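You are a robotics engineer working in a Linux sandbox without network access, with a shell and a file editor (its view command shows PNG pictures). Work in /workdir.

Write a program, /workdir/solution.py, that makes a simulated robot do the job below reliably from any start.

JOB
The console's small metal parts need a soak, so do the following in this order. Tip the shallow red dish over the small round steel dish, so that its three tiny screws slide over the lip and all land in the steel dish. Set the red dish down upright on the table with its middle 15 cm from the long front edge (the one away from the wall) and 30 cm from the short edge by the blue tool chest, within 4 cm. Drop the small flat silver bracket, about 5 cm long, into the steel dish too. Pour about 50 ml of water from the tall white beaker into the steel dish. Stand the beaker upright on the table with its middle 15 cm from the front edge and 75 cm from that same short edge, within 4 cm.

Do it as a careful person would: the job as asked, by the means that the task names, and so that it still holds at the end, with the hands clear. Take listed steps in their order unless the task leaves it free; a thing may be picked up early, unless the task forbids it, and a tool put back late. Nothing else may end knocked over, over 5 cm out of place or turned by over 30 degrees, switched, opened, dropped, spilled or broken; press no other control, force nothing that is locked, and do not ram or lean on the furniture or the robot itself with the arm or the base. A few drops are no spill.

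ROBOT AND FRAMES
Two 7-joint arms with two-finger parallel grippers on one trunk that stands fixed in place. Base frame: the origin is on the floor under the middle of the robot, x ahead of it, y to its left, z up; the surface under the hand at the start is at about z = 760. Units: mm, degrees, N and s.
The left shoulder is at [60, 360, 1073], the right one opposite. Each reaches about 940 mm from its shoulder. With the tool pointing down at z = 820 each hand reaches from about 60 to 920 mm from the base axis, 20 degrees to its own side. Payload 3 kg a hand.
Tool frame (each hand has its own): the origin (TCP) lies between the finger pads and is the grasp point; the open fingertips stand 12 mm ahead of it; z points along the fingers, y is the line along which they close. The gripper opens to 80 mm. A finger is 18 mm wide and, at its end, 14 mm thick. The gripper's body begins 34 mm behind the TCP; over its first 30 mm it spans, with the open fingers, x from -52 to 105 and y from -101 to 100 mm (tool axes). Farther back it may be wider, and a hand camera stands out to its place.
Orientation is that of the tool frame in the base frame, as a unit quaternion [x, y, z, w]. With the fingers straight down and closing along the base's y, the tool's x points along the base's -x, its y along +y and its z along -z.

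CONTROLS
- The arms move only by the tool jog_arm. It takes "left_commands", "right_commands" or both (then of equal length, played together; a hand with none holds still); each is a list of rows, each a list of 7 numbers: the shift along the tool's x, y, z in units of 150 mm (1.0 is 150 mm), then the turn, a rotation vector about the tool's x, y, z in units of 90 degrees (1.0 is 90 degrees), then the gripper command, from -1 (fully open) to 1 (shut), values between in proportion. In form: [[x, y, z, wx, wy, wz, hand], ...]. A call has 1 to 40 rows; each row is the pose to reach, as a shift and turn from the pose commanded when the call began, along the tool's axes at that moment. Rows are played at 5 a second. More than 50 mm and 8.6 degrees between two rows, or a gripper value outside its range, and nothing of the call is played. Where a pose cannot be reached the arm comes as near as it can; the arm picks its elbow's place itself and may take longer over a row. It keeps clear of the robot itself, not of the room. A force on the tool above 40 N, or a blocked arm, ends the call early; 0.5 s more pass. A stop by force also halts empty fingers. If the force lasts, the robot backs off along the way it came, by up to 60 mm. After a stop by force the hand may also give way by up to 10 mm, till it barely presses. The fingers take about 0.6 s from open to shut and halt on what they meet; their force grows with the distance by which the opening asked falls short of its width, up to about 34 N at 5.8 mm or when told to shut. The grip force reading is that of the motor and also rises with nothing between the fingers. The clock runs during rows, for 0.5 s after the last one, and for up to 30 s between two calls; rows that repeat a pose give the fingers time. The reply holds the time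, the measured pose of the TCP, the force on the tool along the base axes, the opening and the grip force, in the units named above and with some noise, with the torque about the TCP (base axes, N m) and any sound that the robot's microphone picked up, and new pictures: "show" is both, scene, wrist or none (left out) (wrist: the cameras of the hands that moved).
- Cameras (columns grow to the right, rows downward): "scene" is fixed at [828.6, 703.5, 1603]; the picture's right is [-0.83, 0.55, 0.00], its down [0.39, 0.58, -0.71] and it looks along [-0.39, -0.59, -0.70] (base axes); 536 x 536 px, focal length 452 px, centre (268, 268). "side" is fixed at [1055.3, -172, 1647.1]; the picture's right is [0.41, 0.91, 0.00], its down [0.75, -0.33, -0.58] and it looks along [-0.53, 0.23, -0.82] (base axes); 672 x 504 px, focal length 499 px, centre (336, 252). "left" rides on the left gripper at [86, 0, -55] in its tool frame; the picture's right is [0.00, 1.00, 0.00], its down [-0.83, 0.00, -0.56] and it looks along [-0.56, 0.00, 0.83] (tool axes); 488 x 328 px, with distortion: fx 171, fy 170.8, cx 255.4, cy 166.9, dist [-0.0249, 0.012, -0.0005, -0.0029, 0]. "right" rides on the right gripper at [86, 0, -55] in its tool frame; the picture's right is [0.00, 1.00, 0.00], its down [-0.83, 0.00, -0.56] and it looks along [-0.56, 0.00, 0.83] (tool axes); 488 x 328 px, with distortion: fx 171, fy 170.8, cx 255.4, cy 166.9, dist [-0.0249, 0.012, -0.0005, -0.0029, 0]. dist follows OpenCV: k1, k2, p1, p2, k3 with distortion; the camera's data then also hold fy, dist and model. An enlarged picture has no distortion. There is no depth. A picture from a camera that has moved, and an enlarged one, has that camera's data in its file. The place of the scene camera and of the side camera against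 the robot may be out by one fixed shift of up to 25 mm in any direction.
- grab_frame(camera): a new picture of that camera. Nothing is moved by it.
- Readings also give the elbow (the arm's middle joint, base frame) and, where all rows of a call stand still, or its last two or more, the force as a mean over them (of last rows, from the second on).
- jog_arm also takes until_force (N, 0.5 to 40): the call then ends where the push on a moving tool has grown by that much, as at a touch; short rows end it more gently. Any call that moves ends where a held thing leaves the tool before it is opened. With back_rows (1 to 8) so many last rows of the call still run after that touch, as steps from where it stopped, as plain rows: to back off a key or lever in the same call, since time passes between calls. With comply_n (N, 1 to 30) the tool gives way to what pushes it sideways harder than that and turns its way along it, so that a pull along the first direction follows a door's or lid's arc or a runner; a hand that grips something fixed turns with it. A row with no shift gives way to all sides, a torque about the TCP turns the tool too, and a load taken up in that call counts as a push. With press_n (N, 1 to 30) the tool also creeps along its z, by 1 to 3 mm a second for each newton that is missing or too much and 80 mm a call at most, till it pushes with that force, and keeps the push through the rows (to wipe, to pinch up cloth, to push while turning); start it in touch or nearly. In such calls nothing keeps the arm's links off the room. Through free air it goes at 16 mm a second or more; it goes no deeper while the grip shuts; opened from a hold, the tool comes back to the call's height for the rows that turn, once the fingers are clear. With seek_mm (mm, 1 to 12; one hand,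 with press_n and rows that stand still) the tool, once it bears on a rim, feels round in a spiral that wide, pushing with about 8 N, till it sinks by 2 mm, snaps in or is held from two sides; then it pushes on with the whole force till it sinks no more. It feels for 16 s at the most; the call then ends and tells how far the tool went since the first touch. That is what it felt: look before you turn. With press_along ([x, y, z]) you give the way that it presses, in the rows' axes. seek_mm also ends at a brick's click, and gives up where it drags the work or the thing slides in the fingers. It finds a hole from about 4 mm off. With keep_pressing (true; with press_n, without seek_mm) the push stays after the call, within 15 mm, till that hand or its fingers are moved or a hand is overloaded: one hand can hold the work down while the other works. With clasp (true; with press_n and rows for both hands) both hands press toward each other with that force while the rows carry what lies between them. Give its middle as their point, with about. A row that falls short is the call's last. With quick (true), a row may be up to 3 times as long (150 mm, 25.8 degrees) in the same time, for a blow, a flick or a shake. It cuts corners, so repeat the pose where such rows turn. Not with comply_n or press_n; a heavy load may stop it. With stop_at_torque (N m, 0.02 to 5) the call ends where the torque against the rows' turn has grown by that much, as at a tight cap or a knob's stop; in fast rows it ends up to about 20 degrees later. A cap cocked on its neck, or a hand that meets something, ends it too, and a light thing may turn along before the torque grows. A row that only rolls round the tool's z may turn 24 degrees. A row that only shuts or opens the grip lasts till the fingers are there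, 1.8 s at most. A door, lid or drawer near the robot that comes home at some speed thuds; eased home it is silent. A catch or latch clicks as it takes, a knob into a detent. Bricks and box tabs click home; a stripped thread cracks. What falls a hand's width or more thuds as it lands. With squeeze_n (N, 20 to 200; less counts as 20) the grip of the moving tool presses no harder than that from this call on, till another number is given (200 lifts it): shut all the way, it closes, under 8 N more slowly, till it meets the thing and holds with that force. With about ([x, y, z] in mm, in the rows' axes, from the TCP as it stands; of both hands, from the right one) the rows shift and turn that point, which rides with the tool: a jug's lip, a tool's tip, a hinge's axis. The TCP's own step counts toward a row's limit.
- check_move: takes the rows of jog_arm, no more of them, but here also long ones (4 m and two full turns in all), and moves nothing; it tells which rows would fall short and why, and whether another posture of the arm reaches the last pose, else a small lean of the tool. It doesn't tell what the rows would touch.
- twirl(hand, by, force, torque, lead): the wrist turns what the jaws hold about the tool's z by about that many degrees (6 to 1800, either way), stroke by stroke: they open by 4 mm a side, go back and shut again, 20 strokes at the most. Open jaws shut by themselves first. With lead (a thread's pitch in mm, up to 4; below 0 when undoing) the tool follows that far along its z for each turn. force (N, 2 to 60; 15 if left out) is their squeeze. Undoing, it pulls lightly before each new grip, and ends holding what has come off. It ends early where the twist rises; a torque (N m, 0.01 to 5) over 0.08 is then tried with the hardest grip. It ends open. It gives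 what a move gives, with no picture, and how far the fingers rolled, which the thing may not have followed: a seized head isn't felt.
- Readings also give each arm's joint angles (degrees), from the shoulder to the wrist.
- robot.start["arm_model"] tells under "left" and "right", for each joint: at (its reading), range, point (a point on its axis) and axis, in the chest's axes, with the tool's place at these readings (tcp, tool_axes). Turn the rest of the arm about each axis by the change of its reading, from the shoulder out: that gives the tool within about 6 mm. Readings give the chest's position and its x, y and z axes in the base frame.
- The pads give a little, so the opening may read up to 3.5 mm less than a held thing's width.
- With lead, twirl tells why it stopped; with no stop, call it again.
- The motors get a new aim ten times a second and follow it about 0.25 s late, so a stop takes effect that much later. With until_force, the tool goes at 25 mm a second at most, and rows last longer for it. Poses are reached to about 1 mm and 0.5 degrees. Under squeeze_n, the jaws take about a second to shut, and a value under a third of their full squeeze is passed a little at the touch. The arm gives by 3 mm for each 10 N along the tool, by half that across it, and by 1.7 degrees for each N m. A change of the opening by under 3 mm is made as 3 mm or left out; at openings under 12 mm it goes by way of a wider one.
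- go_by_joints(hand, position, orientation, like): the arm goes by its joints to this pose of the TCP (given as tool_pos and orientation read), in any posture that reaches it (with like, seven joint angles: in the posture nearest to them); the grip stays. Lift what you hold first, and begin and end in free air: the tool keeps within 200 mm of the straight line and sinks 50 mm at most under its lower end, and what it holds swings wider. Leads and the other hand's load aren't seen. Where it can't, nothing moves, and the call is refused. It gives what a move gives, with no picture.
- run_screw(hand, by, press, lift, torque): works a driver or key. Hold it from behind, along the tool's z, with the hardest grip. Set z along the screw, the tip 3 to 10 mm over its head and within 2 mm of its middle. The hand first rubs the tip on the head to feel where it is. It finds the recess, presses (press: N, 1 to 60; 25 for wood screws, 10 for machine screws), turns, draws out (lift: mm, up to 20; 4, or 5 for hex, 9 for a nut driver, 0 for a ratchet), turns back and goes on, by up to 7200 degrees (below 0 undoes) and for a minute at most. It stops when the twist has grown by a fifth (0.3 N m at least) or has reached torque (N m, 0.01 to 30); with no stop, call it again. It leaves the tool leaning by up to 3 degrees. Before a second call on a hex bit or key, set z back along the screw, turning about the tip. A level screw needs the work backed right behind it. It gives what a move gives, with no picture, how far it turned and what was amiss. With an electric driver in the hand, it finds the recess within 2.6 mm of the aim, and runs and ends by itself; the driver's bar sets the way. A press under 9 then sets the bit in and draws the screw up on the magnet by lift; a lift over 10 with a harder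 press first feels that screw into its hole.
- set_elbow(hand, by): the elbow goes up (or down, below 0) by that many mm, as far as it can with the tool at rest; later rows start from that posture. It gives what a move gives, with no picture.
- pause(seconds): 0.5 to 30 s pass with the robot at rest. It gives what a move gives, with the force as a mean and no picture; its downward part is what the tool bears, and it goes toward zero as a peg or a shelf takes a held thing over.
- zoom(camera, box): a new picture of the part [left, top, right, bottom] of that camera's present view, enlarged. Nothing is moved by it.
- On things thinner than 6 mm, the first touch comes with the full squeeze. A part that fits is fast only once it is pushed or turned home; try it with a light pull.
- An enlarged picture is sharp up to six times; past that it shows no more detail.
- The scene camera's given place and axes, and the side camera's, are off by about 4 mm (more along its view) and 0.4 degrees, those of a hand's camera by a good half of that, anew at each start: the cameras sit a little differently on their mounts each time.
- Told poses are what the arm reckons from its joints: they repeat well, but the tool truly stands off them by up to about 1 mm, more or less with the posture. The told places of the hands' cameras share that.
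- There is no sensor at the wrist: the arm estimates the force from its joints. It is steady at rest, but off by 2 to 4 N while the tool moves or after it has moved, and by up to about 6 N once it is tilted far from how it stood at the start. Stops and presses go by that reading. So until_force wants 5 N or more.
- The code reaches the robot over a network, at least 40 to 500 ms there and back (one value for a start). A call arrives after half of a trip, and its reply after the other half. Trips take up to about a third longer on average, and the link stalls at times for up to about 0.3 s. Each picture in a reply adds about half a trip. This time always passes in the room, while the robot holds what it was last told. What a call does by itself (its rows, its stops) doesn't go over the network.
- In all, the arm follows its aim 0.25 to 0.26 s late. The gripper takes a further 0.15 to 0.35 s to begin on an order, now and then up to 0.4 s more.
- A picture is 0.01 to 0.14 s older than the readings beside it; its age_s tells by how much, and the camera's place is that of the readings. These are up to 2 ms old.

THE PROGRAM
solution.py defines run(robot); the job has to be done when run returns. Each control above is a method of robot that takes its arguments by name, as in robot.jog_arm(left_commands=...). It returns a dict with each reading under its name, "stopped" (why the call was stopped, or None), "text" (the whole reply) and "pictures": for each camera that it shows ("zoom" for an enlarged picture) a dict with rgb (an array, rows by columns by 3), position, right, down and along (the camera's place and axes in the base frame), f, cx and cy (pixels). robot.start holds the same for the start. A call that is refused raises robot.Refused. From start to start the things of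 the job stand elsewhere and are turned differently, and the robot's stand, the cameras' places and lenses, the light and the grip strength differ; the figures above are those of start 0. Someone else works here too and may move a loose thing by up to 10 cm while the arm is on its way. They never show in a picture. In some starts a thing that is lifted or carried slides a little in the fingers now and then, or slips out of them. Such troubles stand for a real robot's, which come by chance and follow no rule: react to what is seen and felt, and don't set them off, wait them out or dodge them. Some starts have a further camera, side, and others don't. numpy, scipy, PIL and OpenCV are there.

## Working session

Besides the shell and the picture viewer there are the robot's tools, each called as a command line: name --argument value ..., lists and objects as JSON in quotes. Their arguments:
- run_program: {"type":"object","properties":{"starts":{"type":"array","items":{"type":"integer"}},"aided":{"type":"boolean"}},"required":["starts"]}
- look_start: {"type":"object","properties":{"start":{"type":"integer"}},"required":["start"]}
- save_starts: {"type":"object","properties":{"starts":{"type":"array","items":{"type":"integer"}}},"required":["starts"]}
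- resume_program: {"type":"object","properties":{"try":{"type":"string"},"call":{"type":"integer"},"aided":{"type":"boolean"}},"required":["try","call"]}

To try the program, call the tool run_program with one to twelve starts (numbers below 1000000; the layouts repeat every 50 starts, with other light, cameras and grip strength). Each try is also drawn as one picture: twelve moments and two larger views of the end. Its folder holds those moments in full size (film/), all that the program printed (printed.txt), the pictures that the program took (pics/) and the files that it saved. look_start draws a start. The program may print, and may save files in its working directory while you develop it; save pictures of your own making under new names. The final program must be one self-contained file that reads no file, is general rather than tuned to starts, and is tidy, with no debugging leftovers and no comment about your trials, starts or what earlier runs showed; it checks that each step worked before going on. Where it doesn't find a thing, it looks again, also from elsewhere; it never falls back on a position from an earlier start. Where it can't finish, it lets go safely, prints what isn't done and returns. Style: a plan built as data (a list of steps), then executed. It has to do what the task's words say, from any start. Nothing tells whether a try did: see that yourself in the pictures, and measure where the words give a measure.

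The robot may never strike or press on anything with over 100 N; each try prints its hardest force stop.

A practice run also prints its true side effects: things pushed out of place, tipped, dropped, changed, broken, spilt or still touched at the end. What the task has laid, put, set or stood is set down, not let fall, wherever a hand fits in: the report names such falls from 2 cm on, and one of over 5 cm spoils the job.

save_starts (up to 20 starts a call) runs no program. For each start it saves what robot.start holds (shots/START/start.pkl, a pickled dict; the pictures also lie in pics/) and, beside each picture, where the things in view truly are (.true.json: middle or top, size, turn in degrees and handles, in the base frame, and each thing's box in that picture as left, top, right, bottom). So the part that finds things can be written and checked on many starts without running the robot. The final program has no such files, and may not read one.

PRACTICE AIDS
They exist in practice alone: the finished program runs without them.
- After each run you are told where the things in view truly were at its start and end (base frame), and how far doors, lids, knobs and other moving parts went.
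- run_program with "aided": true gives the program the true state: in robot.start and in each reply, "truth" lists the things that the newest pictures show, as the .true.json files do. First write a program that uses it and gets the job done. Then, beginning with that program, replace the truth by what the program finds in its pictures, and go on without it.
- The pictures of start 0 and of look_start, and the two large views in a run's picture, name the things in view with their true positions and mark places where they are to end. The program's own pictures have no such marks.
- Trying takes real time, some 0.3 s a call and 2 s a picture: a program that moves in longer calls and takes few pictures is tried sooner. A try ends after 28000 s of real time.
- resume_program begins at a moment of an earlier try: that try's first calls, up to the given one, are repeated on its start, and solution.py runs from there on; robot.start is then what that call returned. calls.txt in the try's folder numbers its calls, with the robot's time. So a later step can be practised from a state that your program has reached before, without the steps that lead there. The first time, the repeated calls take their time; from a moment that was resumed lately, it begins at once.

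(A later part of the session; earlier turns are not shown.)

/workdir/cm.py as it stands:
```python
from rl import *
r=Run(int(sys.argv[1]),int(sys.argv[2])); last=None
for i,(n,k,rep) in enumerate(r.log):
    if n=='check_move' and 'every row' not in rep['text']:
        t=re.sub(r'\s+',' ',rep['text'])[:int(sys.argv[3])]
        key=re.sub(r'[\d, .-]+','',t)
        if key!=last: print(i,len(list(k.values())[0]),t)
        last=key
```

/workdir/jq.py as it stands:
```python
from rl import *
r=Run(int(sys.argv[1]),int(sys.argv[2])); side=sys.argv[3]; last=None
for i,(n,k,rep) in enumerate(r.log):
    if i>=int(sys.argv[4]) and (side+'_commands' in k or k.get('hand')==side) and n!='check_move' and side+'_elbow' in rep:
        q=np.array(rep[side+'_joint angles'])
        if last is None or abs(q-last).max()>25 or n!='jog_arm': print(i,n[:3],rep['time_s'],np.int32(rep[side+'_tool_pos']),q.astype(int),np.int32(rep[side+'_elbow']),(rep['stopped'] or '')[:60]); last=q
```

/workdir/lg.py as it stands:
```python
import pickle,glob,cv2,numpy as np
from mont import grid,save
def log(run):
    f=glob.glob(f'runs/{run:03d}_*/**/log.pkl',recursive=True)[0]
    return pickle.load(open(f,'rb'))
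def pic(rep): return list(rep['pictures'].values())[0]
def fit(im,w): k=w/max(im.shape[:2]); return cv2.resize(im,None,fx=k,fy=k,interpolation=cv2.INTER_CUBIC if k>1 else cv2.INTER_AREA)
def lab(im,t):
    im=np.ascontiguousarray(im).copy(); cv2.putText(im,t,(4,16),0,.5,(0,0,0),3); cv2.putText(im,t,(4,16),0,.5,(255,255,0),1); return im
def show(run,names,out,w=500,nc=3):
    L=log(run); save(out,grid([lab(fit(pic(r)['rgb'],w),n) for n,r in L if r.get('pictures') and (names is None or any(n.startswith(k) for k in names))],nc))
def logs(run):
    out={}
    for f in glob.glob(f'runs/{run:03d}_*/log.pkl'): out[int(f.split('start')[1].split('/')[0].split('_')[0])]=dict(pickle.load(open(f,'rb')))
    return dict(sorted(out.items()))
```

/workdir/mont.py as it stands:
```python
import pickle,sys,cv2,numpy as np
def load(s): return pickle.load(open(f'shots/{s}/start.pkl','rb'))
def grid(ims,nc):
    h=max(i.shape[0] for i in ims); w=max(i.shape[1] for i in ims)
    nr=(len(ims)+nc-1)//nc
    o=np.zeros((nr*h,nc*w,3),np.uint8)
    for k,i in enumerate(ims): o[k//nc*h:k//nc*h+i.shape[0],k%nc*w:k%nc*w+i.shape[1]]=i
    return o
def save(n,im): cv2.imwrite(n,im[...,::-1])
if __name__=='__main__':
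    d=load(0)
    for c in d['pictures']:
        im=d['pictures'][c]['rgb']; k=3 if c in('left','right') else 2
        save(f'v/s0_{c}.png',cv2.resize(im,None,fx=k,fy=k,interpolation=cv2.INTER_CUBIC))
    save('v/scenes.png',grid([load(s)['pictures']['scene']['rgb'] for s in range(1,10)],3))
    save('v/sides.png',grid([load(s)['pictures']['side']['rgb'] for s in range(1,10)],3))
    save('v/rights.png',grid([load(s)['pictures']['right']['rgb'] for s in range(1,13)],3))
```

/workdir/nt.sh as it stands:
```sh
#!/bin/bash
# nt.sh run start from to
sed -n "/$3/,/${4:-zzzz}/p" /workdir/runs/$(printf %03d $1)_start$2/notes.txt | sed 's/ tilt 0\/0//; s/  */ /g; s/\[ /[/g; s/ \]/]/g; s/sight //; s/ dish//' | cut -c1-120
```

```bash
cd /workdir; cat src/b_vision.py; cat dev/wrap.py; cat mk.sh; cat sm.sh
```

```text
# ---------------------------------------------------------------- pictures

def ramp(value, low, high):
    return np.clip((value - low) / (high - low), 0, 1)


class View:
    """A picture that is read at points in space.

    Its layers hold, per pixel, the tone (log red/green, log green/blue, log green, each
    less that of the brown table top) and how far the pixel is table, grey or red.
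    """

    def __init__(self, picture, tool=None, opening=0.0):
        self.camera, self.tool, self.opening = picture, tool, opening
        self.eye = np.array(picture["position"], float)
        self.axes = np.array([picture[axis] for axis in ("right", "down", "along")], float)
        self.size = np.array(picture["rgb"].shape[1::-1])
        logs = np.log(cv2.GaussianBlur(np.float32(picture["rgb"]), (0, 0), 0.6) + 8)
        tone = np.dstack([logs[..., 0] - logs[..., 1], logs[..., 1] - logs[..., 2], logs[..., 1]])
        brown = np.float32([0.31, 0.27, 4.45])
        brownish = (abs(tone - brown) < [0.12, 0.15, 0.5]).all(axis=-1)
        if brownish.mean() > 0.1:
            brown = np.median(tone[brownish], axis=0)
        tone -= brown
        redder, yellower, lighter = tone.transpose(2, 0, 1)
        table = (abs(redder) < 0.12) & (abs(yellower) < 0.12) & (redder + yellower > -0.17)
        self.layers = {
            "tone": tone,
            "marks": np.tanh((tone - 0.8 * cv2.GaussianBlur(tone, (0, 0), 3)) * np.float32([4, 4, 3])),
            "table": np.float32(table & (lighter > -0.65) & (lighter < 0.55)),
            "grey": ramp(-redder - yellower, 0.15, 0.35) * ramp(redder, -0.6, -0.45)
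            * ramp(-redder, 0.02, 0.12),
            "red": ramp(redder - yellower, 0.1, 0.35) * ramp(redder, -0.15, 0.05),
        }

    def corrected(self, offset):
        """This view, with its camera moved by an offset in the tool frame."""
        self.eye = self.camera["position"] + self.tool[:3, :3] @ offset
        return self

    def pixels(self, points):
        camera = self.camera
        local = (np.asarray(points, float) - self.eye) @ self.axes.T
        depth = np.maximum(local[..., 2], 1.0)
        x, y = local[..., 0] / depth, local[..., 1] / depth
        if camera.get("dist") is not None:
            k1, k2, p1, p2, k3 = camera["dist"]
            r2 = x * x + y * y
            gain = 1 + r2 * (k1 + r2 * (k2 + r2 * k3))
            x, y = (x * gain + 2 * p1 * x * y + p2 * (r2 + 2 * x * x),
                    y * gain + p1 * (r2 + 2 * y * y) + 2 * p2 * x * y)
        return np.stack([camera["cx"] + camera["f"] * x,
                         camera["cy"] + camera.get("fy", camera["f"]) * y], axis=-1)

    def behind_hand(self, points):
        """Which points the camera's own fingers and gripper body hide."""
        hidden = np.zeros(points.shape[:-1], bool)
        if self.tool is not None:
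            eye = moved(inv(self.tool), self.eye)
            rays = moved(inv(self.tool), points) - eye
            for face in (10, -10):
                share = (face - eye[0]) / np.minimum(rays[..., 0], -1e-6)
                y, z = eye[1] + share * rays[..., 1], eye[2] + share * rays[..., 2]
                beside = abs(y) - self.opening / 2
                finger = (z < 16) & (beside > -3) & (beside < 18 + 14 * ramp(-z, 0, 20))
                hidden |= (share < 1) & (finger | (z < -31 - face / 5))
        return hidden

    def blank_out(self, points):
        """Take the outline of the points out of sight."""
        outline = cv2.convexHull(np.int32(np.clip(self.pixels(points), -5000, 5000)))
        inside = cv2.fillConvexPoly(np.zeros(self.size[::-1], np.uint8), outline, 1) > 0
        for layer in self.layers.values():
            layer[inside] = np.nan

    def read(self, layer, points):
        """A layer's values at a 2-d array of points; NaN where a point is not in sight."""
        where = self.pixels(points)
        lost = ((where < 1) | (where > self.size - 1)).any(axis=-1) | self.behind_hand(points)
        where = np.float32(np.clip(where, 0, self.size) - 0.5)
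        values = cv2.remap(self.layers[layer], where[..., 0], where[..., 1], cv2.INTER_LINEAR)
        values[lost] = np.nan
        return values


class Patch:
    """A level rectangle of the room, in square cells."""

    def __init__(self, low, high, cell):
        self.cell = cell
        self.x = np.arange(low[0], high[0], cell)[:, None]
        self.y = np.arange(low[1], high[1], cell)[None, :]

    @classmethod
    def about(cls, pose, reach, cell):
        return cls(pose[:2, 3] - reach, pose[:2, 3] + reach, cell)

    def points(self, z):
        return xyz(self.x, self.y, z)

    def distances(self, pose):
        return np.hypot(self.x - pose[0, 3], self.y - pose[1, 3])

    def cells(self, points):
        """Row and column of the cells nearest to the points."""
        first, last = (self.x[0, 0], self.y[0, 0]), (self.x.size - 1, self.y.size - 1)
        index = np.clip(np.rint((points[..., :2] - first) / self.cell), 0, last).astype(int)
        return index[..., 0], index[..., 1]

    def offsets(self, reach):
        """The x and y of the cells of a kernel that reaches so far from its middle."""
        count = int(reach / self.cell) + 1
        return np.mgrid[-count:count + 1, -count:count + 1] * self.cell

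    def peak(self, score):
        row, column = np.unravel_index(np.argmax(score), score.shape)
        return score[row, column], self.x[row, 0], self.y[0, column]


WORKSPACE = ((100, -800), (1050, 800))


def correlate(image, kernel):
    return cv2.filter2D(np.float32(np.nan_to_num(image)), -1, np.float32(kernel),
                        borderType=cv2.BORDER_CONSTANT)


def mean_over(image, mask):
    return correlate(image, mask / mask.sum())


# ---------------------------------------------------------------- finding things

def find_edge(views, angles, span):
    """The table's edge whose inward normal has one of the angles: sharpness, angle, offset.

    The edge is the sharp line at which the longest stretch of plain table top begins.
    """
    offsets = np.arange(-900, 700, 2.0)[:, None]
    best = (0.0, 0.0, 0.0)
    for angle in angles:
        points = moved(turn("z", angle), xyz(offsets, np.arange(*span, 10), TABLE_Z))
        tone = np.hstack([view.read("tone", points) for view in views]) * [3, 3, 1]
        table = np.hstack([view.read("table", points) for view in views]) > 0.5
        step = norm(np.roll(tone, 2, axis=0) - np.roll(tone, -2, axis=0), axis=-1)
        seen = np.maximum(np.isfinite(step).sum(axis=1), 15)
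        sharp = np.nansum(ramp(step, 0.15, 0.45), axis=1) / seen
        stretches, count = ndimage.label((sharp < 0.4) & (table.sum(axis=1) / seen > 0.5))
        if count:
            first = np.argmax(stretches == 1 + np.bincount(stretches)[1:].argmax())
            line = sharp * (abs(np.arange(len(sharp)) - first + 2) <= 2)
            if line.sum() / 5 > best[0]:
                best = (line.sum() / 5, angle, np.average(offsets[:, 0], weights=line ** 2))
    return best


def find_table(views):
    """The frame of the table's front right corner: x away from the front edge, y to the left."""
    from_right = sorted(views, key=lambda view: view.eye[1])
    sharp_front, angle, front = find_edge(from_right[1::3], np.arange(-12, 12.1, 0.25), (-450, 500))
    sharp_side, _, side = find_edge(from_right[:2], [angle + 90], (-front - 280, -front - 30))
    if min(sharp_front, sharp_side) < 0.4:
        return None
    return turn("z", angle) @ shift(front, side, TABLE_Z)


def best_views(scores):
    """The mean of the three best views' scores in each cell."""
    return np.sort(scores, axis=0)[-3:].mean(axis=0)


def spot_vessel(views, patch, allowed, vessel):
    """Where a round rim of the vessel's size, height and colour shows best: score and pose."""
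    x, y = patch.offsets(vessel.radius + 14)
    radius, bearing = np.hypot(x, y), np.arctan2(y, x)
    rim = np.exp(-((radius - vessel.radius) / 2.5) ** 2)
    rim /= rim.sum()
    outside = abs(radius - vessel.radius - 9) < 4
    points = patch.points(TABLE_Z + vessel.height)
    scores = []
    for view in views:
        tone = view.read("tone", points) * [3, 3, 1]
        dx, dy = np.gradient(tone, patch.cell, axis=(0, 1))
        energy = (dx * dx + dy * dy).sum(axis=-1) + 0.04 ** 2
        roundness = (correlate((dx * dx - dy * dy).sum(axis=-1) / energy, rim * np.cos(2 * bearing))
                     + correlate((2 * dx * dy).sum(axis=-1) / energy, rim * np.sin(2 * bearing)))
        colour = view.read(vessel.colour, points)
        filled = mean_over(colour, radius < vessel.radius - 2) - 0.7 * mean_over(colour, outside)
        found = np.maximum(roundness, 0) * np.maximum(filled, 0)
        scores.append((found + 3 * ndimage.maximum_filter(found, 3)) / 4)
    best, x, y = patch.peak(best_views(scores) * allowed)
    return best, shift(x, y, TABLE_Z + vessel.height)


def spot_plate(views, patch, allowed, plate, fine=False):
    """Where a silvery strip of the plate's size lies: score and pose.

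    A coarse search also asks for bare table round the strip. A fine one, in a single view,
    allows for the upright ends, which make the strip look longer.
    """
    x, y = patch.offsets(plate.length / 2 + 20)
    points = patch.points(TABLE_Z + 1)
    ray = points.mean(axis=(0, 1)) - views[0].eye
    overhang = fine * ray * (plate.height - 1) / -ray[2]
    layers = []
    for view in views:
        redder, yellower, lighter = view.read("tone", points).transpose(2, 0, 1)
        shade = np.minimum(ndimage.gaussian_filter(np.nan_to_num(lighter), 10 / patch.cell), 0)
        shaded = (lighter < -0.45) & (abs(redder + 0.06) < 0.18) & (abs(yellower + 0.06) < 0.2)
        bare = np.nan_to_num(np.maximum(view.read("table", points), shaded), nan=0.8)
        layers.append((view.read("grey", points) * ramp(lighter - shade, -0.25, 0.15), bare))
    found = []
    for angle in range(0, 180, 2 if fine else 15):
        extra = overhang @ around(0.5, angle)
        local = moved(shift(-extra, 0, 0) @ turn("z", -angle), xyz(x, y, 0))
        along, across = abs(local[..., 0]) - abs(extra), abs(local[..., 1])
        beyond = np.maximum(along - plate.length / 2, across - plate.width / 2)
        strip = ramp(-beyond, -patch.cell / 2, patch.cell / 2)
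        ends = along >= plate.length / 4
        scores = []
        for silver, bare in layers:
            inside = np.sqrt(abs(mean_over(silver, strip * ends) * mean_over(silver, strip * ~ends)))
            beside = mean_over(silver, (beyond < 6) * (1 - strip))
            alone = 1 if fine else mean_over(bare, abs(beyond - 9) < 3) ** 3
            scores.append(np.maximum(inside - beside, 0) * alone)
        found.append((*patch.peak(best_views(scores) * allowed), angle))
    best, x, y, angle = max(found)
    return best, shift(x, y, TABLE_Z + plate.height) @ turn("z", angle)


def fit_rim(view, vessel, posed, values):
    """Fit the values of a vessel's pose posed(*values) to the outer edge of its rim.

    Returns the values and the share of the visible rim that agrees with them.
    """
    angles = np.arange(0, 360, 2.0)
    contrast = {RED_DISH: (1, -0.5, 0), STEEL_DISH: (-1, -1, 0), BEAKER: (-1, -1, 1)}[vessel]

    def misfit(values):
        normal, middle = posed(*values)[:3, 2:].T
        hits = view.eye + rays * ((middle - view.eye) @ normal / (rays @ normal))[:, None]
        return norm(hits - middle, axis=1) - vessel.radius

    for span in (10, 6, 3, 1.5):
        radii, cell = np.linspace(vessel.radius - span, vessel.radius + span, 61, retstep=True)
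        ring = moved(posed(*values), around(radii[:, None], angles))
        signal = view.read("tone", ring) @ contrast
        seen = np.flatnonzero(np.isfinite(signal).all(axis=0))
        if len(seen) < len(angles) / 4:
            return values, 0.0
        rise = ndimage.gaussian_filter1d(signal[:, seen], 0.4 / cell, axis=0, order=1)
        rays = ring[rise.argmin(axis=0), seen] - view.eye
        values = optimize.least_squares(misfit, values, loss="cauchy", f_scale=span / 6).x
    return values, np.mean(abs(misfit(values)) < 0.5)


def rim_slide(view, vessel, pose, direction):
    """How far along the direction the near side of a vessel's rim shows off that pose."""
    eye = moved(inv(pose), view.eye)
    angles = np.degrees(np.arctan2(eye[1], eye[0])) + np.arange(-40, 41)
    slides, cell = np.linspace(-6, 0.25 * vessel.height + 7, 300, retstep=True)
    rim = moved(pose, around(vessel.inner(0), angles))
    tone = view.read("tone", rim + slides[:, None, None] * direction)
    step = ndimage.gaussian_filter1d(tone * [3, 3, 1], 0.3 / cell, axis=0, order=1)
    edge = ndimage.maximum_filter1d(np.nan_to_num(norm(step, axis=-1)), int(1.5 / cell), axis=0)
    return slides[np.sqrt(edge).mean(axis=1).argmax()]


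def parts_area(view, vessel, pose):
    """The square millimetres of a dish's smooth floor that show the fine detail of parts."""
    patch = Patch.about(pose, vessel.radius, 0.4)
    floor = patch.points(TABLE_Z + 2)
    x, y, _ = np.moveaxis(floor - pose[:3, 3], -1, 0)
    radius = np.maximum(np.hypot(x, y), patch.cell)
    light = np.nan_to_num(view.read("tone", floor)[..., 2])
    detail = ndimage.gaussian_filter(light, 1) - ndimage.gaussian_filter(light, 4)
    dx, dy = np.gradient(detail, patch.cell)
    along_wall = abs(dx * y - dy * x) / radius
    edges = np.where(radius > 0.68 * vessel.foot_radius, along_wall, np.hypot(dx, dy))
    edges *= radius < vessel.inner(vessel.height)
    return (ndimage.gaussian_filter(edges, 2.5) > 0.04).sum() * patch.cell ** 2


def water_level(view, vessel, pose):
    """How far under the rim the water's dark, bluish line begins on the far wall, or None."""
    away = moved(inv(pose), view.eye)
    angles = np.degrees(np.arctan2(-away[1], -away[0])) + np.arange(-60, 61)
    depths, cell = np.linspace(8, vessel.height - 12, 1000, retstep=True)
    wall = around(vessel.inner(depths[:, None]), angles, -depths[:, None])
    tone = view.read("tone", moved(pose, wall))
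    mouth = away + (wall - away) * (away[2] / (away[2] + depths))[:, None, None]
    tone[norm(mouth, axis=-1) > vessel.inner(0) - 3] = np.nan
    dip = ndimage.gaussian_filter1d(tone @ (2, 1, 1), 0.8 / cell, axis=0, order=2, truncate=6)
    line = np.tanh(10 * np.nan_to_num(dip) / cell ** 2).mean(axis=1)
    return depths[line.argmax()] - 1.3 if line.max() > 0.15 else None


def surface_points(view, neighbours):
    """Points on the clutter: along each sight line, where a neighbouring view shows the same."""
    patch = Patch(view.eye[:2] + (-120, -330), view.eye[:2] + (430, 330), 2.5)
    ground = patch.points(TABLE_Z)
    upward = (view.eye - ground) / (view.eye[2] - TABLE_Z)
    marks = view.read("marks", ground)
    rises = np.arange(0, 200, 5.0)
    costs = []
    for rise in rises:
        sides = []
        for other in neighbours:
            difference = abs(other.read("marks", ground + rise * upward) - marks)
            difference = np.fmin(cv2.transform(difference, np.ones((1, 3))), 0.8)
            sides.append(sum(cv2.GaussianBlur(difference, (0, 0), blur) for blur in (1.5, 4)))
        costs.append(np.min(sides, axis=0) + 0.3 * np.max(sides, axis=0))
    costs = np.array(costs)
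    rise = rises[costs.argmin(axis=0)]
    rival = np.where(abs(rises[:, None, None] - rise) > 15, costs, np.inf).min(axis=0)
    sure = (costs.min(axis=0) < 0.8 * rival) & (view.read("table", ground) < 0.5)
    return (ground + rise[..., None] * upward)[sure]


def measure_relief(sweeps, patch):
    """The clutter's height over the table in each cell, as at least two views find it.

    Plain things give no height. They are taken to rise until the table shows past them.
    """
    maps = []
    for views in sweeps:
        for index, view in enumerate(views):
            neighbours = views[max(index - 1, 0):index] + views[index + 1:index + 2]
            points = surface_points(view, neighbours)
            see_through = sum(other.read("table", points[None])[0] > 0.9 for other in views)
            points = points[see_through < 2]
            heights = np.zeros((patch.x.size, patch.y.size))
            np.maximum.at(heights, patch.cells(points), points[:, 2] - TABLE_Z)
            maps.append(ndimage.grey_closing(heights, 3))
    measured = ndimage.grey_closing(ndimage.median_filter(np.sort(maps, axis=0)[-2], 3), 5)
    solid, assumed = ndimage.minimum_filter(measured, 3) < 10, 0
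    for rise in range(0, 55, 5):
        table = np.array([view.read("table", patch.points(TABLE_Z + rise))
                          for views in sweeps for view in views])
        solid &= ((table > 0.9).sum(axis=0) == 0) & (np.isfinite(table).sum(axis=0) > 1)
        assumed += 5 * solid
    return np.maximum(measured, ndimage.grey_opening(ndimage.median_filter(assumed, 3), 4))


# ---- development wrapper
import pickle, traceback
np.set_printoptions(precision=1, suppress=True, linewidth=200)
_LOG, _NOTES, _STASH, _TRUTH = [], [], {}, {}
_NAMES = {RED_DISH: 'screw dish', STEEL_DISH: 'steel rinse dish', BEAKER: 'water beaker', BRACKET: 'drive bracket', 'table': 'work table'}
def note(*a):
    t = next((r['time_s'] for n, k, r in _LOG[::-1] if 'time_s' in r), 0)
    _NOTES.append('[%d %.0fs] ' % (len(_LOG) - 1, t) + ' '.join('%.2f' % v if isinstance(v, (float, np.floating)) else str(v) for v in a))
def stash(k, v): _STASH[k] = v
def error(thing, pose):
    t = _TRUTH.get(_NAMES[thing])
    if not t: return ''
    if thing == 'table': return 'err %s' % (pose[:2, 3] - (np.array(t['centre'][:2]) - [520, 870]))
    o = 'err %s' % (moved(pose, (0, 0, -thing.height / 2)) - t['centre'])
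    if thing is BRACKET: o += ' %.0f deg' % ((np.degrees(np.arctan2(pose[1, 0], pose[0, 0])) - t['yaw'] + 90) % 180 - 90)
    return o + ' tilt %.0f/%s' % (tilt_of(pose), t.get('tilt'))
class _Rec:
    def __init__(s, r):
        s.r = r; s.start = r.start; s.Refused = r.Refused; s.add('start', {}, r.start)
    def add(s, n, kw, rep):
        _LOG.append((n, kw, rep)); _TRUTH.update({t['name']: t for t in rep.get('truth') or []})
        if rep.get('stopped'): note('STOP', rep['stopped'][:110])
        for l in rep.get('text', '').split('\n'):
            if 'sound' in l or 'heard' in l: note('SOUND', l)
    def __getattr__(s, n):
        def f(**kw):
            try: rep = getattr(s.r, n)(**kw)
            except s.Refused as e:
                _LOG.append((n, kw, {'text': 'refused ' + str(e)})); note('REFUSED', n, e); raise
            s.add(n, kw, rep); return rep
        return f
_run = run
def run(robot):
    try: _run(_Rec(robot))
    except Exception:
        note(traceback.format_exc()); print(traceback.format_exc()[-400:])
    pickle.dump((_LOG, _STASH), open('log.pkl', 'wb')); open('notes.txt', 'w').write('\n'.join(_NOTES) + '\n')
#!/bin/bash
cd /workdir; cat src/*.py dev/wrap.py "$@" > solution.py; python -c "import solution"
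#!/bin/bash
# one-line digest per try
for d in $(ls -d /workdir/runs/$(printf %03d $1)_start* | sort -t t -k3 -n); do echo -n "${d##*start}: "; grep -h "untwist\|SETBACK\|POURED\|grasp \|heading\|AREA\|no way\|rank\|OFFTRACK\|SOUND\|REFUSED\|NONE\|Error\|passed its" $d/notes.txt | sed 's/^\[\([0-9]*\) [0-9]*s\] SETBACK/SB@\1/; s/^\[[0-9]* [0-9]*s\] //; s/\([0-9]\)\.[0-9]*/\1/g; s/  */ /g; s/\[ /[/g; s/ \]/]/g; s/ dish//; s/AREA steel /A/; s/AREA red /R/; s/sight left steel 0 NONE/./; s/untwist \(.\).*/U\1/; s/heading /h/; s/grasp right/gR/; s/grasp left/gL/; s/the //g' | cut -c1-60 | tr '\n' ';'; echo; done
```

```bash
cd /workdir; python jq.py 23 8 right 85 | head -50; python cm.py 23 8 260 | tail -12; ls runs/023_start8 runs/023_start8/film
```

```text
88 jog 123.1 [746 -41 864] [ 34  57  -8  61 -13  68  48] [ 322 -195 1175] 
108 jog 151.1 [ 487 -179  789] [ -56   59   64  133  -50   45 -150] [ 284 -561 1200] 
109 set 153.4 [ 487 -178  790] [ -11   25   27  136   19   32 -198] [ 267 -362 1325] 
111 jog 158.7 [596 -34 797] [ -16   97   90   78  -82  108 -208] [ 384 -371 1032] 
114 jog 163.7 [505 -34 874] [ -33   66   82  131 -109   84 -165] [ 351 -453 1186] 
122 jog 176.3 [599 -35 795] [ -16   98   91   77  -83  108 -208] [ 383 -371 1029] 
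124 jog 180.4 [ 466 -166  800] [ -49   84   80  121  -72   95 -200] [ 328 -546 1089] stopped in row 13 (right hand): the held thing left the tool
101 23 right hand would fall short: row 22, 23 (row 22: the arm would meet the robot's body; short by 16.0 mm and 12.0 degrees; another posture of the arm reaches the last pose)
102 25 right hand would fall short: row 22, 23, 24, 25 (row 22: joint 2, 7 at its end (1 is at the shoulder); short by 6.0 mm and 4.0 degrees; another posture of the arm reaches the last pose)
runs/023_start8:
calls.txt
film
film.png
log.pkl
notes.txt
pics
printed.txt
solution.py

runs/023_start8/film:
00_0s.png
01_11s.png
02_30s.png
03_41s.png
04_52s.png
05_74s.png
06_94s.png
07_113s.png
08_130s.png
09_151s.png
10_182s.png
11_202s.png
```

```bash
cd /workdir; sed -n 88,135p runs/023_start8/calls.txt | cut -c1-200; ./nt.sh 23 8 "grasp" "heading"; python - <<'E'
import pickle
L,S=pickle.load(open('/workdir/runs/023_start8/log.pkl','rb'))
for i in range(123,133):
    print(i,L[i][0],L[i][2]['text'][:600].replace('\n',' | '))
E
```

```text
88 123.1 s jog_arm
89 125.1 s jog_arm
90 125.4 s grab_frame
91 125.8 s zoom
92 130.0 s jog_arm
93 130.3 s grab_frame
94 130.7 s zoom
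95 132.8 s jog_arm
96 134.6 s jog_arm
97 135.6 s jog_arm
98 137.4 s jog_arm
99 138.8 s jog_arm
100 139.1 s grab_frame
101 140.2 s check_move
102 140.9 s check_move
103 141.2 s check_move
104 141.9 s check_move
105 142.5 s check_move
106 143.1 s check_move
107 143.7 s check_move
108 151.1 s jog_arm
109 153.4 s set_elbow
110 153.8 s check_move
111 158.7 s jog_arm
112 159.0 s grab_frame
113 159.4 s check_move
114 163.7 s jog_arm
115 164.1 s grab_frame
116 164.5 s grab_frame
117 164.9 s zoom
118 165.4 s check_move
119 172.0 s jog_arm
120 172.3 s grab_frame
121 172.7 s check_move
122 176.3 s jog_arm
123 177.3 s check_move
124 180.4 s jog_arm
125 181.9 s jog_arm
126 183.5 s jog_arm
127 185.4 s jog_arm
128 185.8 s check_move
129 186.1 s check_move
130 186.3 s check_move
131 186.6 s check_move
132 188.2 s jog_arm
133 190.0 s jog_arm
134 190.4 s check_move
135 190.7 s check_move
[88 123s] grasp right 4.99 18 [-15. -18.1 -10.]
[91 125s] right red 0.77 0.76 -1.24 [738.6 -89.7] err [-1.4 0.3 -0.5] 
[94 130s] right red 0.48 0.56 -1.13 [737.2 -88.5] err [-2.8 1.5 -0.5] 
[97 136s] bite 7.40 [747.9 -50.4 778.] [0.4, 0.7, 1.7]
[98 137s] shut 3.00 [747.9 -50.4 778.4] [0.7, 0.5, 2.2] [33.3, 64.8, -8.3, 60.1, -13.9, 61.6, 50.0]
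[100 139s] seat 0.00 2.79 err [-1.3 -0.2 -0.1] tilt 4/4 3.00
[107 139s] rank 6 227.62 219.83
[107 139s] route [0, 5, 5, 5, 17, 19, 20, 20, 20, 16, 16, 16, 17, 17, 17, 17, 17, 17, 17, 17, 17, 17, 16, 25, 25, 25, 4,
[110 153s] route [-7, 21, 24, 24, 24, 24, 24, 24, 24, 24, 24, 21, -6, 0]
[111 159s] heading -180
123 check_move every row is in reach
124 jog_arm time_s: 180.4 | left_tool_pos: [450.4, 480.1, 1139.4] | left_orientation: [0.676, 0.737, -0.001, 0.0] | left_force: [0.1, 0.2, 1.0] | left_torque: [-0.07, -0.18, 0.02] | left_opening: 79.9 | left_grasp_force: 0.1 | left_joint angles: [-9.5, -27.1, -6.6, 135.6, -3.1, 71.4, -99.5] | left_elbow: [-11.9, 357.9, 1391.9] | right_tool_pos: [466.5, -166.9, 800.9] | right_orientation: [0.679, 0.703, -0.198, -0.075] | right_force: [0.9, 0.0, 1.6] | right_torque: [-0.12, 0.08, -0.01] | right_opening: 0.0 | right_grasp_force: 20.3 | right_joint angles: [-49.1, 84.6, 80.3, 121.9, -72.8, 95.8, -200.5] | right_elbow: [328.1, -546.0, 1089.1
125 jog_arm time_s: 181.9 | left_tool_pos: [450.4, 480.2, 1139.5] | left_orientation: [0.676, 0.737, -0.001, 0.0] | left_force: [0.0, 0.3, 0.8] | left_mean force: [0.01, 0.31, 0.88] | left_torque: [-0.09, -0.19, 0.02] | left_opening: 79.9 | left_grasp_force: 0.1 | left_joint angles: [-9.5, -27.1, -6.6, 135.6, -3.1, 71.4, -99.5] | left_elbow: [-11.9, 357.9, 1391.9] | right_tool_pos: [466.4, -167.0, 800.9] | right_orientation: [0.679, 0.703, -0.198, -0.074] | right_force: [0.6, 0.4, 1.6] | right_mean force: [0.6, 0.44, 1.63] | right_torque: [-0.13, 0.03, 0.01] | right_opening: 0.0 | right_grasp_force: 20.6 | right_joint angles: [-49.1, 84.6
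126 jog_arm time_s: 183.5 | left_tool_pos: [450.3, 480.2, 1139.4] | left_orientation: [0.676, 0.737, -0.001, 0.0] | left_force: [0.0, 0.4, 1.0] | left_mean force: [0.02, 0.32, 0.91] | left_torque: [-0.1, -0.2, 0.02] | left_opening: 79.9 | left_grasp_force: 0.1 | left_joint angles: [-9.5, -27.1, -6.6, 135.6, -3.1, 71.4, -99.5] | left_elbow: [-11.9, 357.9, 1391.9] | right_tool_pos: [466.5, -167.0, 802.4] | right_orientation: [0.679, 0.703, -0.198, -0.074] | right_force: [0.4, 0.0, 2.2] | right_mean force: [0.43, 0.09, 2.15] | right_torque: [-0.14, -0.04, -0.07] | right_opening: 11.8 | right_grasp_force: 0.0 | right_joint angles: [-49.1, 84.
127 jog_arm time_s: 185.4 | left_tool_pos: [450.3, 480.4, 1139.4] | left_orientation: [0.676, 0.737, -0.001, 0.0] | left_force: [-0.3, 0.3, 0.6] | left_torque: [-0.05, -0.14, 0.11] | left_opening: 79.9 | left_grasp_force: 0.1 | left_joint angles: [-9.5, -27.1, -6.6, 135.6, -3.1, 71.4, -99.5] | left_elbow: [-11.9, 357.9, 1391.9] | right_tool_pos: [484.8, -157.6, 848.0] | right_orientation: [0.679, 0.703, -0.198, -0.074] | right_force: [0.6, -0.7, 1.3] | right_torque: [0.04, -0.12, -0.05] | right_opening: 11.8 | right_grasp_force: 0.0 | right_joint angles: [-47.1, 82.5, 85.2, 118.3, -68.3, 99.6, -201.1] | right_elbow: [334.0, -534.1, 1108
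128 check_move right hand would fall short: row 3, 4, 5, 6, 7, 8, 9, 10, 11, 12 (row 3: joint 2, 7 at its end (1 is at the shoulder); short by 25.0 mm and 14.0 degrees; another posture of the arm reaches the last pose)
129 check_move right hand would fall short: row 3, 4, 5, 6, 7, 8, 9, 10, 11, 12 (row 3: joint 2, 7 at its end (1 is at the shoulder); short by 33.0 mm and 16.0 degrees; another posture of the arm reaches the last pose)
130 check_move right hand would fall short: row 3, 4, 5, 6, 7, 8, 9, 10, 11, 12 (row 3: joint 2, 7 at its end (1 is at the shoulder); short by 20.0 mm and 10.0 degrees; another posture of the arm reaches the last pose)
131 check_move right hand would fall short: row 2, 3, 4, 5, 6, 7, 8, 9, 10, 11, 12 (row 2: joint 2, 7 at its end (1 is at the shoulder); short by 8.0 mm and 3.0 degrees; another posture of the arm reaches the last pose)
132 jog_arm time_s: 188.2 | left_tool_pos: [450.3, 480.2, 1139.4] | left_orientation: [0.676, 0.737, -0.001, 0.0] | left_force: [-0.4, 0.1, 0.8] | left_mean force: [-0.37, 0.16, 0.79] | left_torque: [-0.04, -0.16, 0.09] | left_opening: 79.9 | left_grasp_force: 0.1 | left_joint angles: [-9.5, -27.1, -6.6, 135.6, -3.1, 71.4, -99.5] | left_elbow: [-11.9, 357.9, 1391.9] | right_tool_pos: [484.8, -157.7, 849.0] | right_orientation: [0.679, 0.703, -0.198, -0.074] | right_force: [0.2, 0.2, 1.1] | right_mean force: [0.2, 0.12, 1.17] | right_torque: [-0.03, -0.16, -0.04] | right_opening: 24.1 | right_grasp_force: 0.0 | right_joint angles: [-47.1, 
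```

View /workdir/runs/023_start8/film.png

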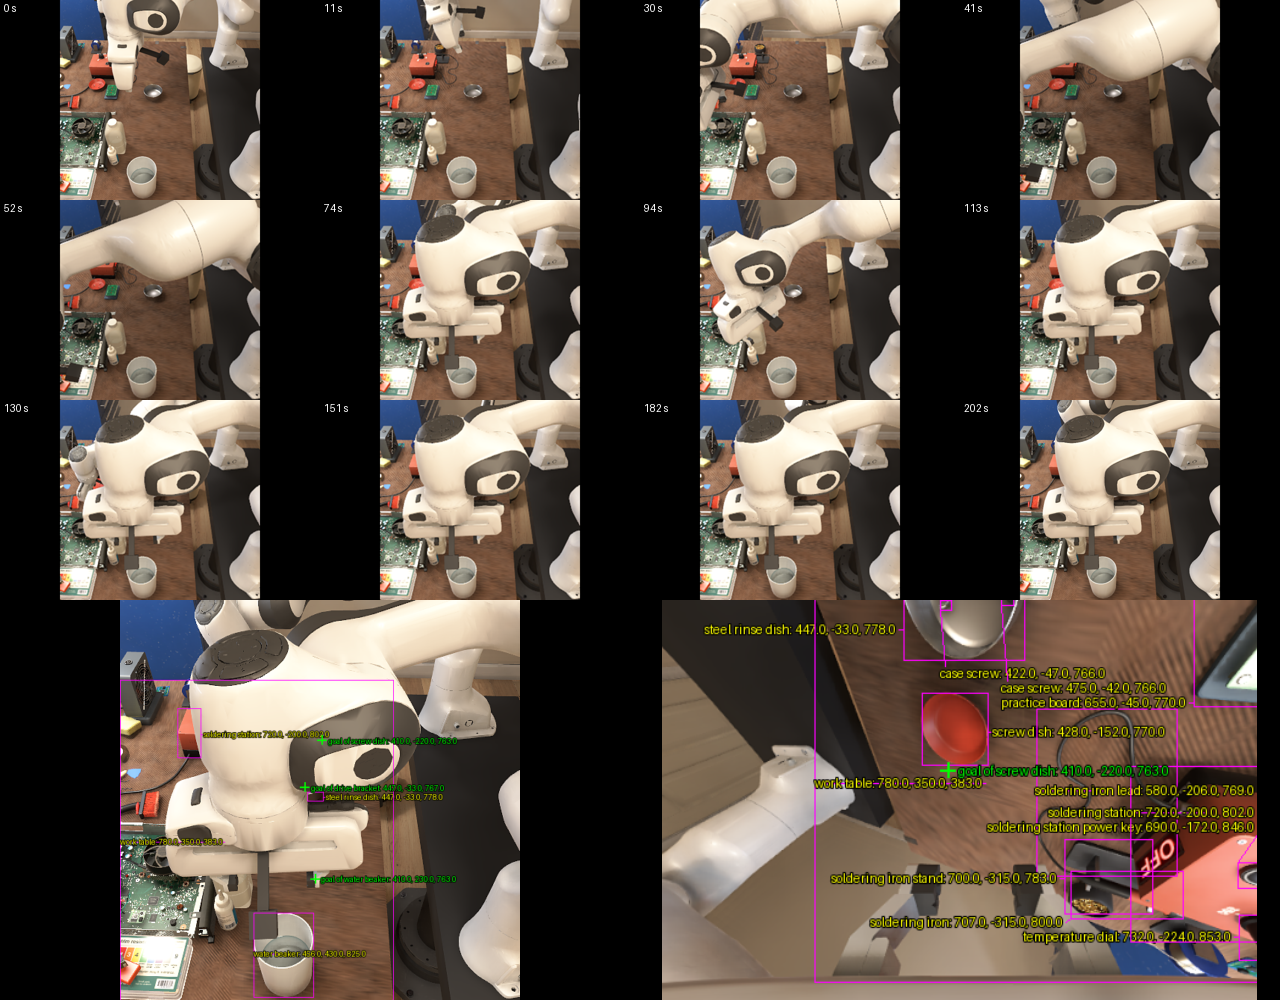

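```bash
cd /workdir; python - <<'E'
import pickle
L,S=pickle.load(open('/workdir/runs/023_start8/log.pkl','rb'))
for i in range(101,111):
    k=L[i][1]
    print(i,L[i][0],len(k.get('right_commands',[])),L[i][2]['text'][:260].replace('\n',' | ') if L[i][0]=='check_move' else '')
E
cat t11.py; cat t8.py; cat t4.py | head -50; cat rl.py
```

```text
101 check_move 23 right hand would fall short: row 22, 23 (row 22: the arm would meet the robot's body; short by 16.0 mm and 12.0 degrees; another posture of the arm reaches the last pose)
102 check_move 25 right hand would fall short: row 22, 23, 24, 25 (row 22: joint 2, 7 at its end (1 is at the shoulder); short by 6.0 mm and 4.0 degrees; another posture of the arm reaches the last pose)
103 check_move 20 right hand would fall short: row 19, 20 (row 19: joint 6, 7 at its end (1 is at the shoulder); short by 13.0 mm and 9.0 degrees; another posture of the arm reaches the last pose)
104 check_move 27 right hand would fall short: row 22, 23, 24, 25, 26, 27 (row 22: joint 2, 7 at its end (1 is at the shoulder); short by 3.0 mm and 2.0 degrees; another posture of the arm reaches the last pose)
105 check_move 30 right hand would fall short: row 24, 25, 26, 27, 28, 29, 30 (row 24: joint 2, 7 at its end (1 is at the shoulder); short by 25.0 mm and 12.0 degrees; another posture of the arm reaches the last pose)
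106 check_move 21 right hand would fall short: row 13, 14, 15, 16, 17, 18, 19, 20, 21 (row 13: joint 7 at its end (1 is at the shoulder); short by 25.0 mm and 11.0 degrees; another posture of the arm reaches the last pose)
107 check_move 26 every row is in reach
108 jog_arm 33 
109 set_elbow 0 
110 check_move 23 every row is in reach
from t4 import *
for r in (Run(17,1),Run(19,6),Run(19,2)):
    b=bench_of(r); h=b.hands['right']
    h.first_miss=lambda w: None; b.withdraw=lambda h: None
    def mv(*p,**k): h.pose=p[-1]
    h.move=mv
    _,g=hover(b,h,RED_DISH); h.pose=raised(b.places.pop(RED_DISH)@g.tool,9); h.load=RED_DISH; h.seat=raised(g.seat,-3.5); h.reply=dict(h.reply,right_opening=3); h.slid=0
    def ap(h,o):
        room=b.room()
        for x in sorted(o,key=lambda o:o.cost)[:5]:
            print(r.start,x.choice[0],'%.1f'%x.cost,'h %.1f'%(np.mean([(p@h.seat)[2,3] for p in x.way])/4),'awk %.1f'%b.awkwardness(h,room,HAND_BODY,x.way),np.int32(list(map(h.wrist_bend,x.way))))
        raise Setback()
    b.approach=ap
    with suppress(Setback): tilt_over(b,h,STEEL_DISH,[56,104])
r=Run(19,3); r2=Run(19,2)
out([r.img(i,300) for i in (154,159,161,163)]+[r2.img(145,300)],5)
from t4 import *
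ims=[]
for r in runs(17)+runs(19)[:5]:
    b=bench_of(r); h=b.hands['right']; im=drawH(b.heights(),str(r.start))
    h.first_miss=lambda w: None; b.withdraw=lambda h: None
    def mv(*p,**k):
        if h.load:
            print('   ',[int((q@h.seat)[2,3]-779) for q in p])
            for q in p:
                i,j=b.patch.cells((q@h.seat)[:3,3]); a,c=b.patch.cells(q[:3,3]); cv2.line(im,(int(j*4),int(i*4)),(int(c*4),int(a*4)),(255,255,255),1); cv2.circle(im,(int(j*4),int(i*4)),3,(255,0,0),-1)
        h.pose=p[-1]
    h.move=mv
    _,g=hover(b,h,RED_DISH); h.pose=raised(b.places.pop(RED_DISH)@g.tool,9); h.load=RED_DISH; h.seat=raised(g.seat,-3.5); h.reply=dict(h.reply,right_opening=3); h.slid=0
    def stop(): raise Setback()
    h.follow_slide=stop; t=time.time()
    try: tilt_over(b,h,STEEL_DISH,[56,104])
    except Setback: pass
    print(r.start,eul(g.tool),eul(h.pose),'%.1f'%(time.time()-t)); t=time.time()
    try: put_down(b,h,b.table@shift(150,300,0),20)
    except Setback: print('%.1f'%(time.time()-t))
    ims.append(fit(im[80:700,280:900],400))
out(ims,4)
from rl import *
class Rob:
    def __init__(s,r): s.start=r.log[0][2]
def bench_of(r):
    b=Bench(Rob(r)); b.relief=r.stash['relief']
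    for th in NAMES:
        t=r.truth(50,th); b.places[th]=shift(*t['centre'][:2],760+th.height)@turn('z',t['yaw'] if th is BRACKET else 0)
    t=r.truth(50,'work table'); b.table=shift(t['centre'][0]-520,t['centre'][1]-870,760)
    return b
def eul(p): return Rotation.from_matrix((p@DOWN)[:3,:3]).as_euler('ZXY',degrees=True).round().astype(int)
if __name__=='__main__':
  for r in runs(13):
    b=bench_of(r)
    for th,side in ((RED_DISH,'right'),(BRACKET,'right'),(BEAKER,'left')):
        room=b.room(th); t0=time.time()
        def send(h,f):
            L=sorted(f(h),key=lambda o:o.cost)
            print(r.start,th.name[:4],' | '.join('%.1f c%.0f s%.0f %s'%(o.cost,b.clearance(room,h.hull(o.choice.aperture),o.way[1:]),h.strain(o.way[-1]),eul(o.way[-1])) for o in L[:4]))
            return h,L[0].choice
        b.send=send; hover(b,side,th)
  print(time.time()-t0)
import pickle,glob,sys,time
from lg import fit,lab
from mont import grid,save
exec(''.join(open(f).read() for f in sorted(glob.glob('/workdir/src/*.py'))))
np.set_printoptions(precision=1,suppress=True,linewidth=200)
def note(*a): pass
def error(*a): return ''
NAMES={RED_DISH:'screw dish',STEEL_DISH:'steel rinse dish',BEAKER:'water beaker',BRACKET:'drive bracket'}
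class Run:
    def __init__(s,run,start=None):
        s.dir=glob.glob(f'/workdir/runs/{run:03d}_start{"*" if start is None else start}')[0]
        s.log,s.stash=pickle.load(open(s.dir+'/log.pkl','rb')); s.notes=open(s.dir+'/notes.txt').read().split('\n')
        s.start=int(s.dir.split('start')[1])
    def side(s,i): return s.log[i][1]['camera']
    def state(s,i,side=None):
        side=side or s.side(i)
        for n,k,r in s.log[i::-1]:
            if side+'_tool_pos' in r:
                T=shift(*r[side+'_tool_pos']); T[:3,:3]=Rotation.from_quat(r[side+'_orientation']).as_matrix(); return T,r[side+'_opening']
    def pic(s,i): return list(s.log[i][2]['pictures'].values())[0]
    def view(s,i): return View(s.pic(i),*s.state(i))
    def truth(s,i,name):
        for n,k,r in s.log[i::-1]:
            for t in r.get('truth') or []:
                if t['name']==NAMES.get(name,name): return t
    def at(s,key): return [int(l[1:].split()[0]) for l in s.notes if l.startswith('[') and key in l]
    def img(s,i,w=480,pts=None,t=''):
        im=s.pic(i)['rgb']; k=w/max(im.shape[:2]); im=lab(fit(im,w),f'{s.start}:{i} {t}')
        if pts is not None:
            v=s.view(i); pts=pts[~v.behind_hand(pts)]
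            for p in v.pixels(pts)*k:
                if abs(p).max()<3000: cv2.circle(im,(int(p[0]),int(p[1])),1,(0,255,0),-1)
        return im
def runs(run): return [Run(run,int(d.split('start')[1])) for d in sorted(glob.glob(f'/workdir/runs/{run:03d}_start*'),key=lambda d:int(d.split('start')[1]))]
def out(ims,nc=3): save('/workdir/v/a.png',grid(ims,nc))
def drawH(H,t=''):
    im=cv2.resize(cv2.applyColorMap(np.uint8(H*1.27),cv2.COLORMAP_TURBO)[...,::-1],None,fx=4,fy=4,interpolation=0).copy()
    for i in range(2,H.shape[0],5):
        for j in range(5,H.shape[1],7):
            if H[i,j]>0: cv2.putText(im,str(int(H[i,j])),(j*4-8,i*4+4),0,.33,(255,255,255),1)
    return lab(im,t)
```

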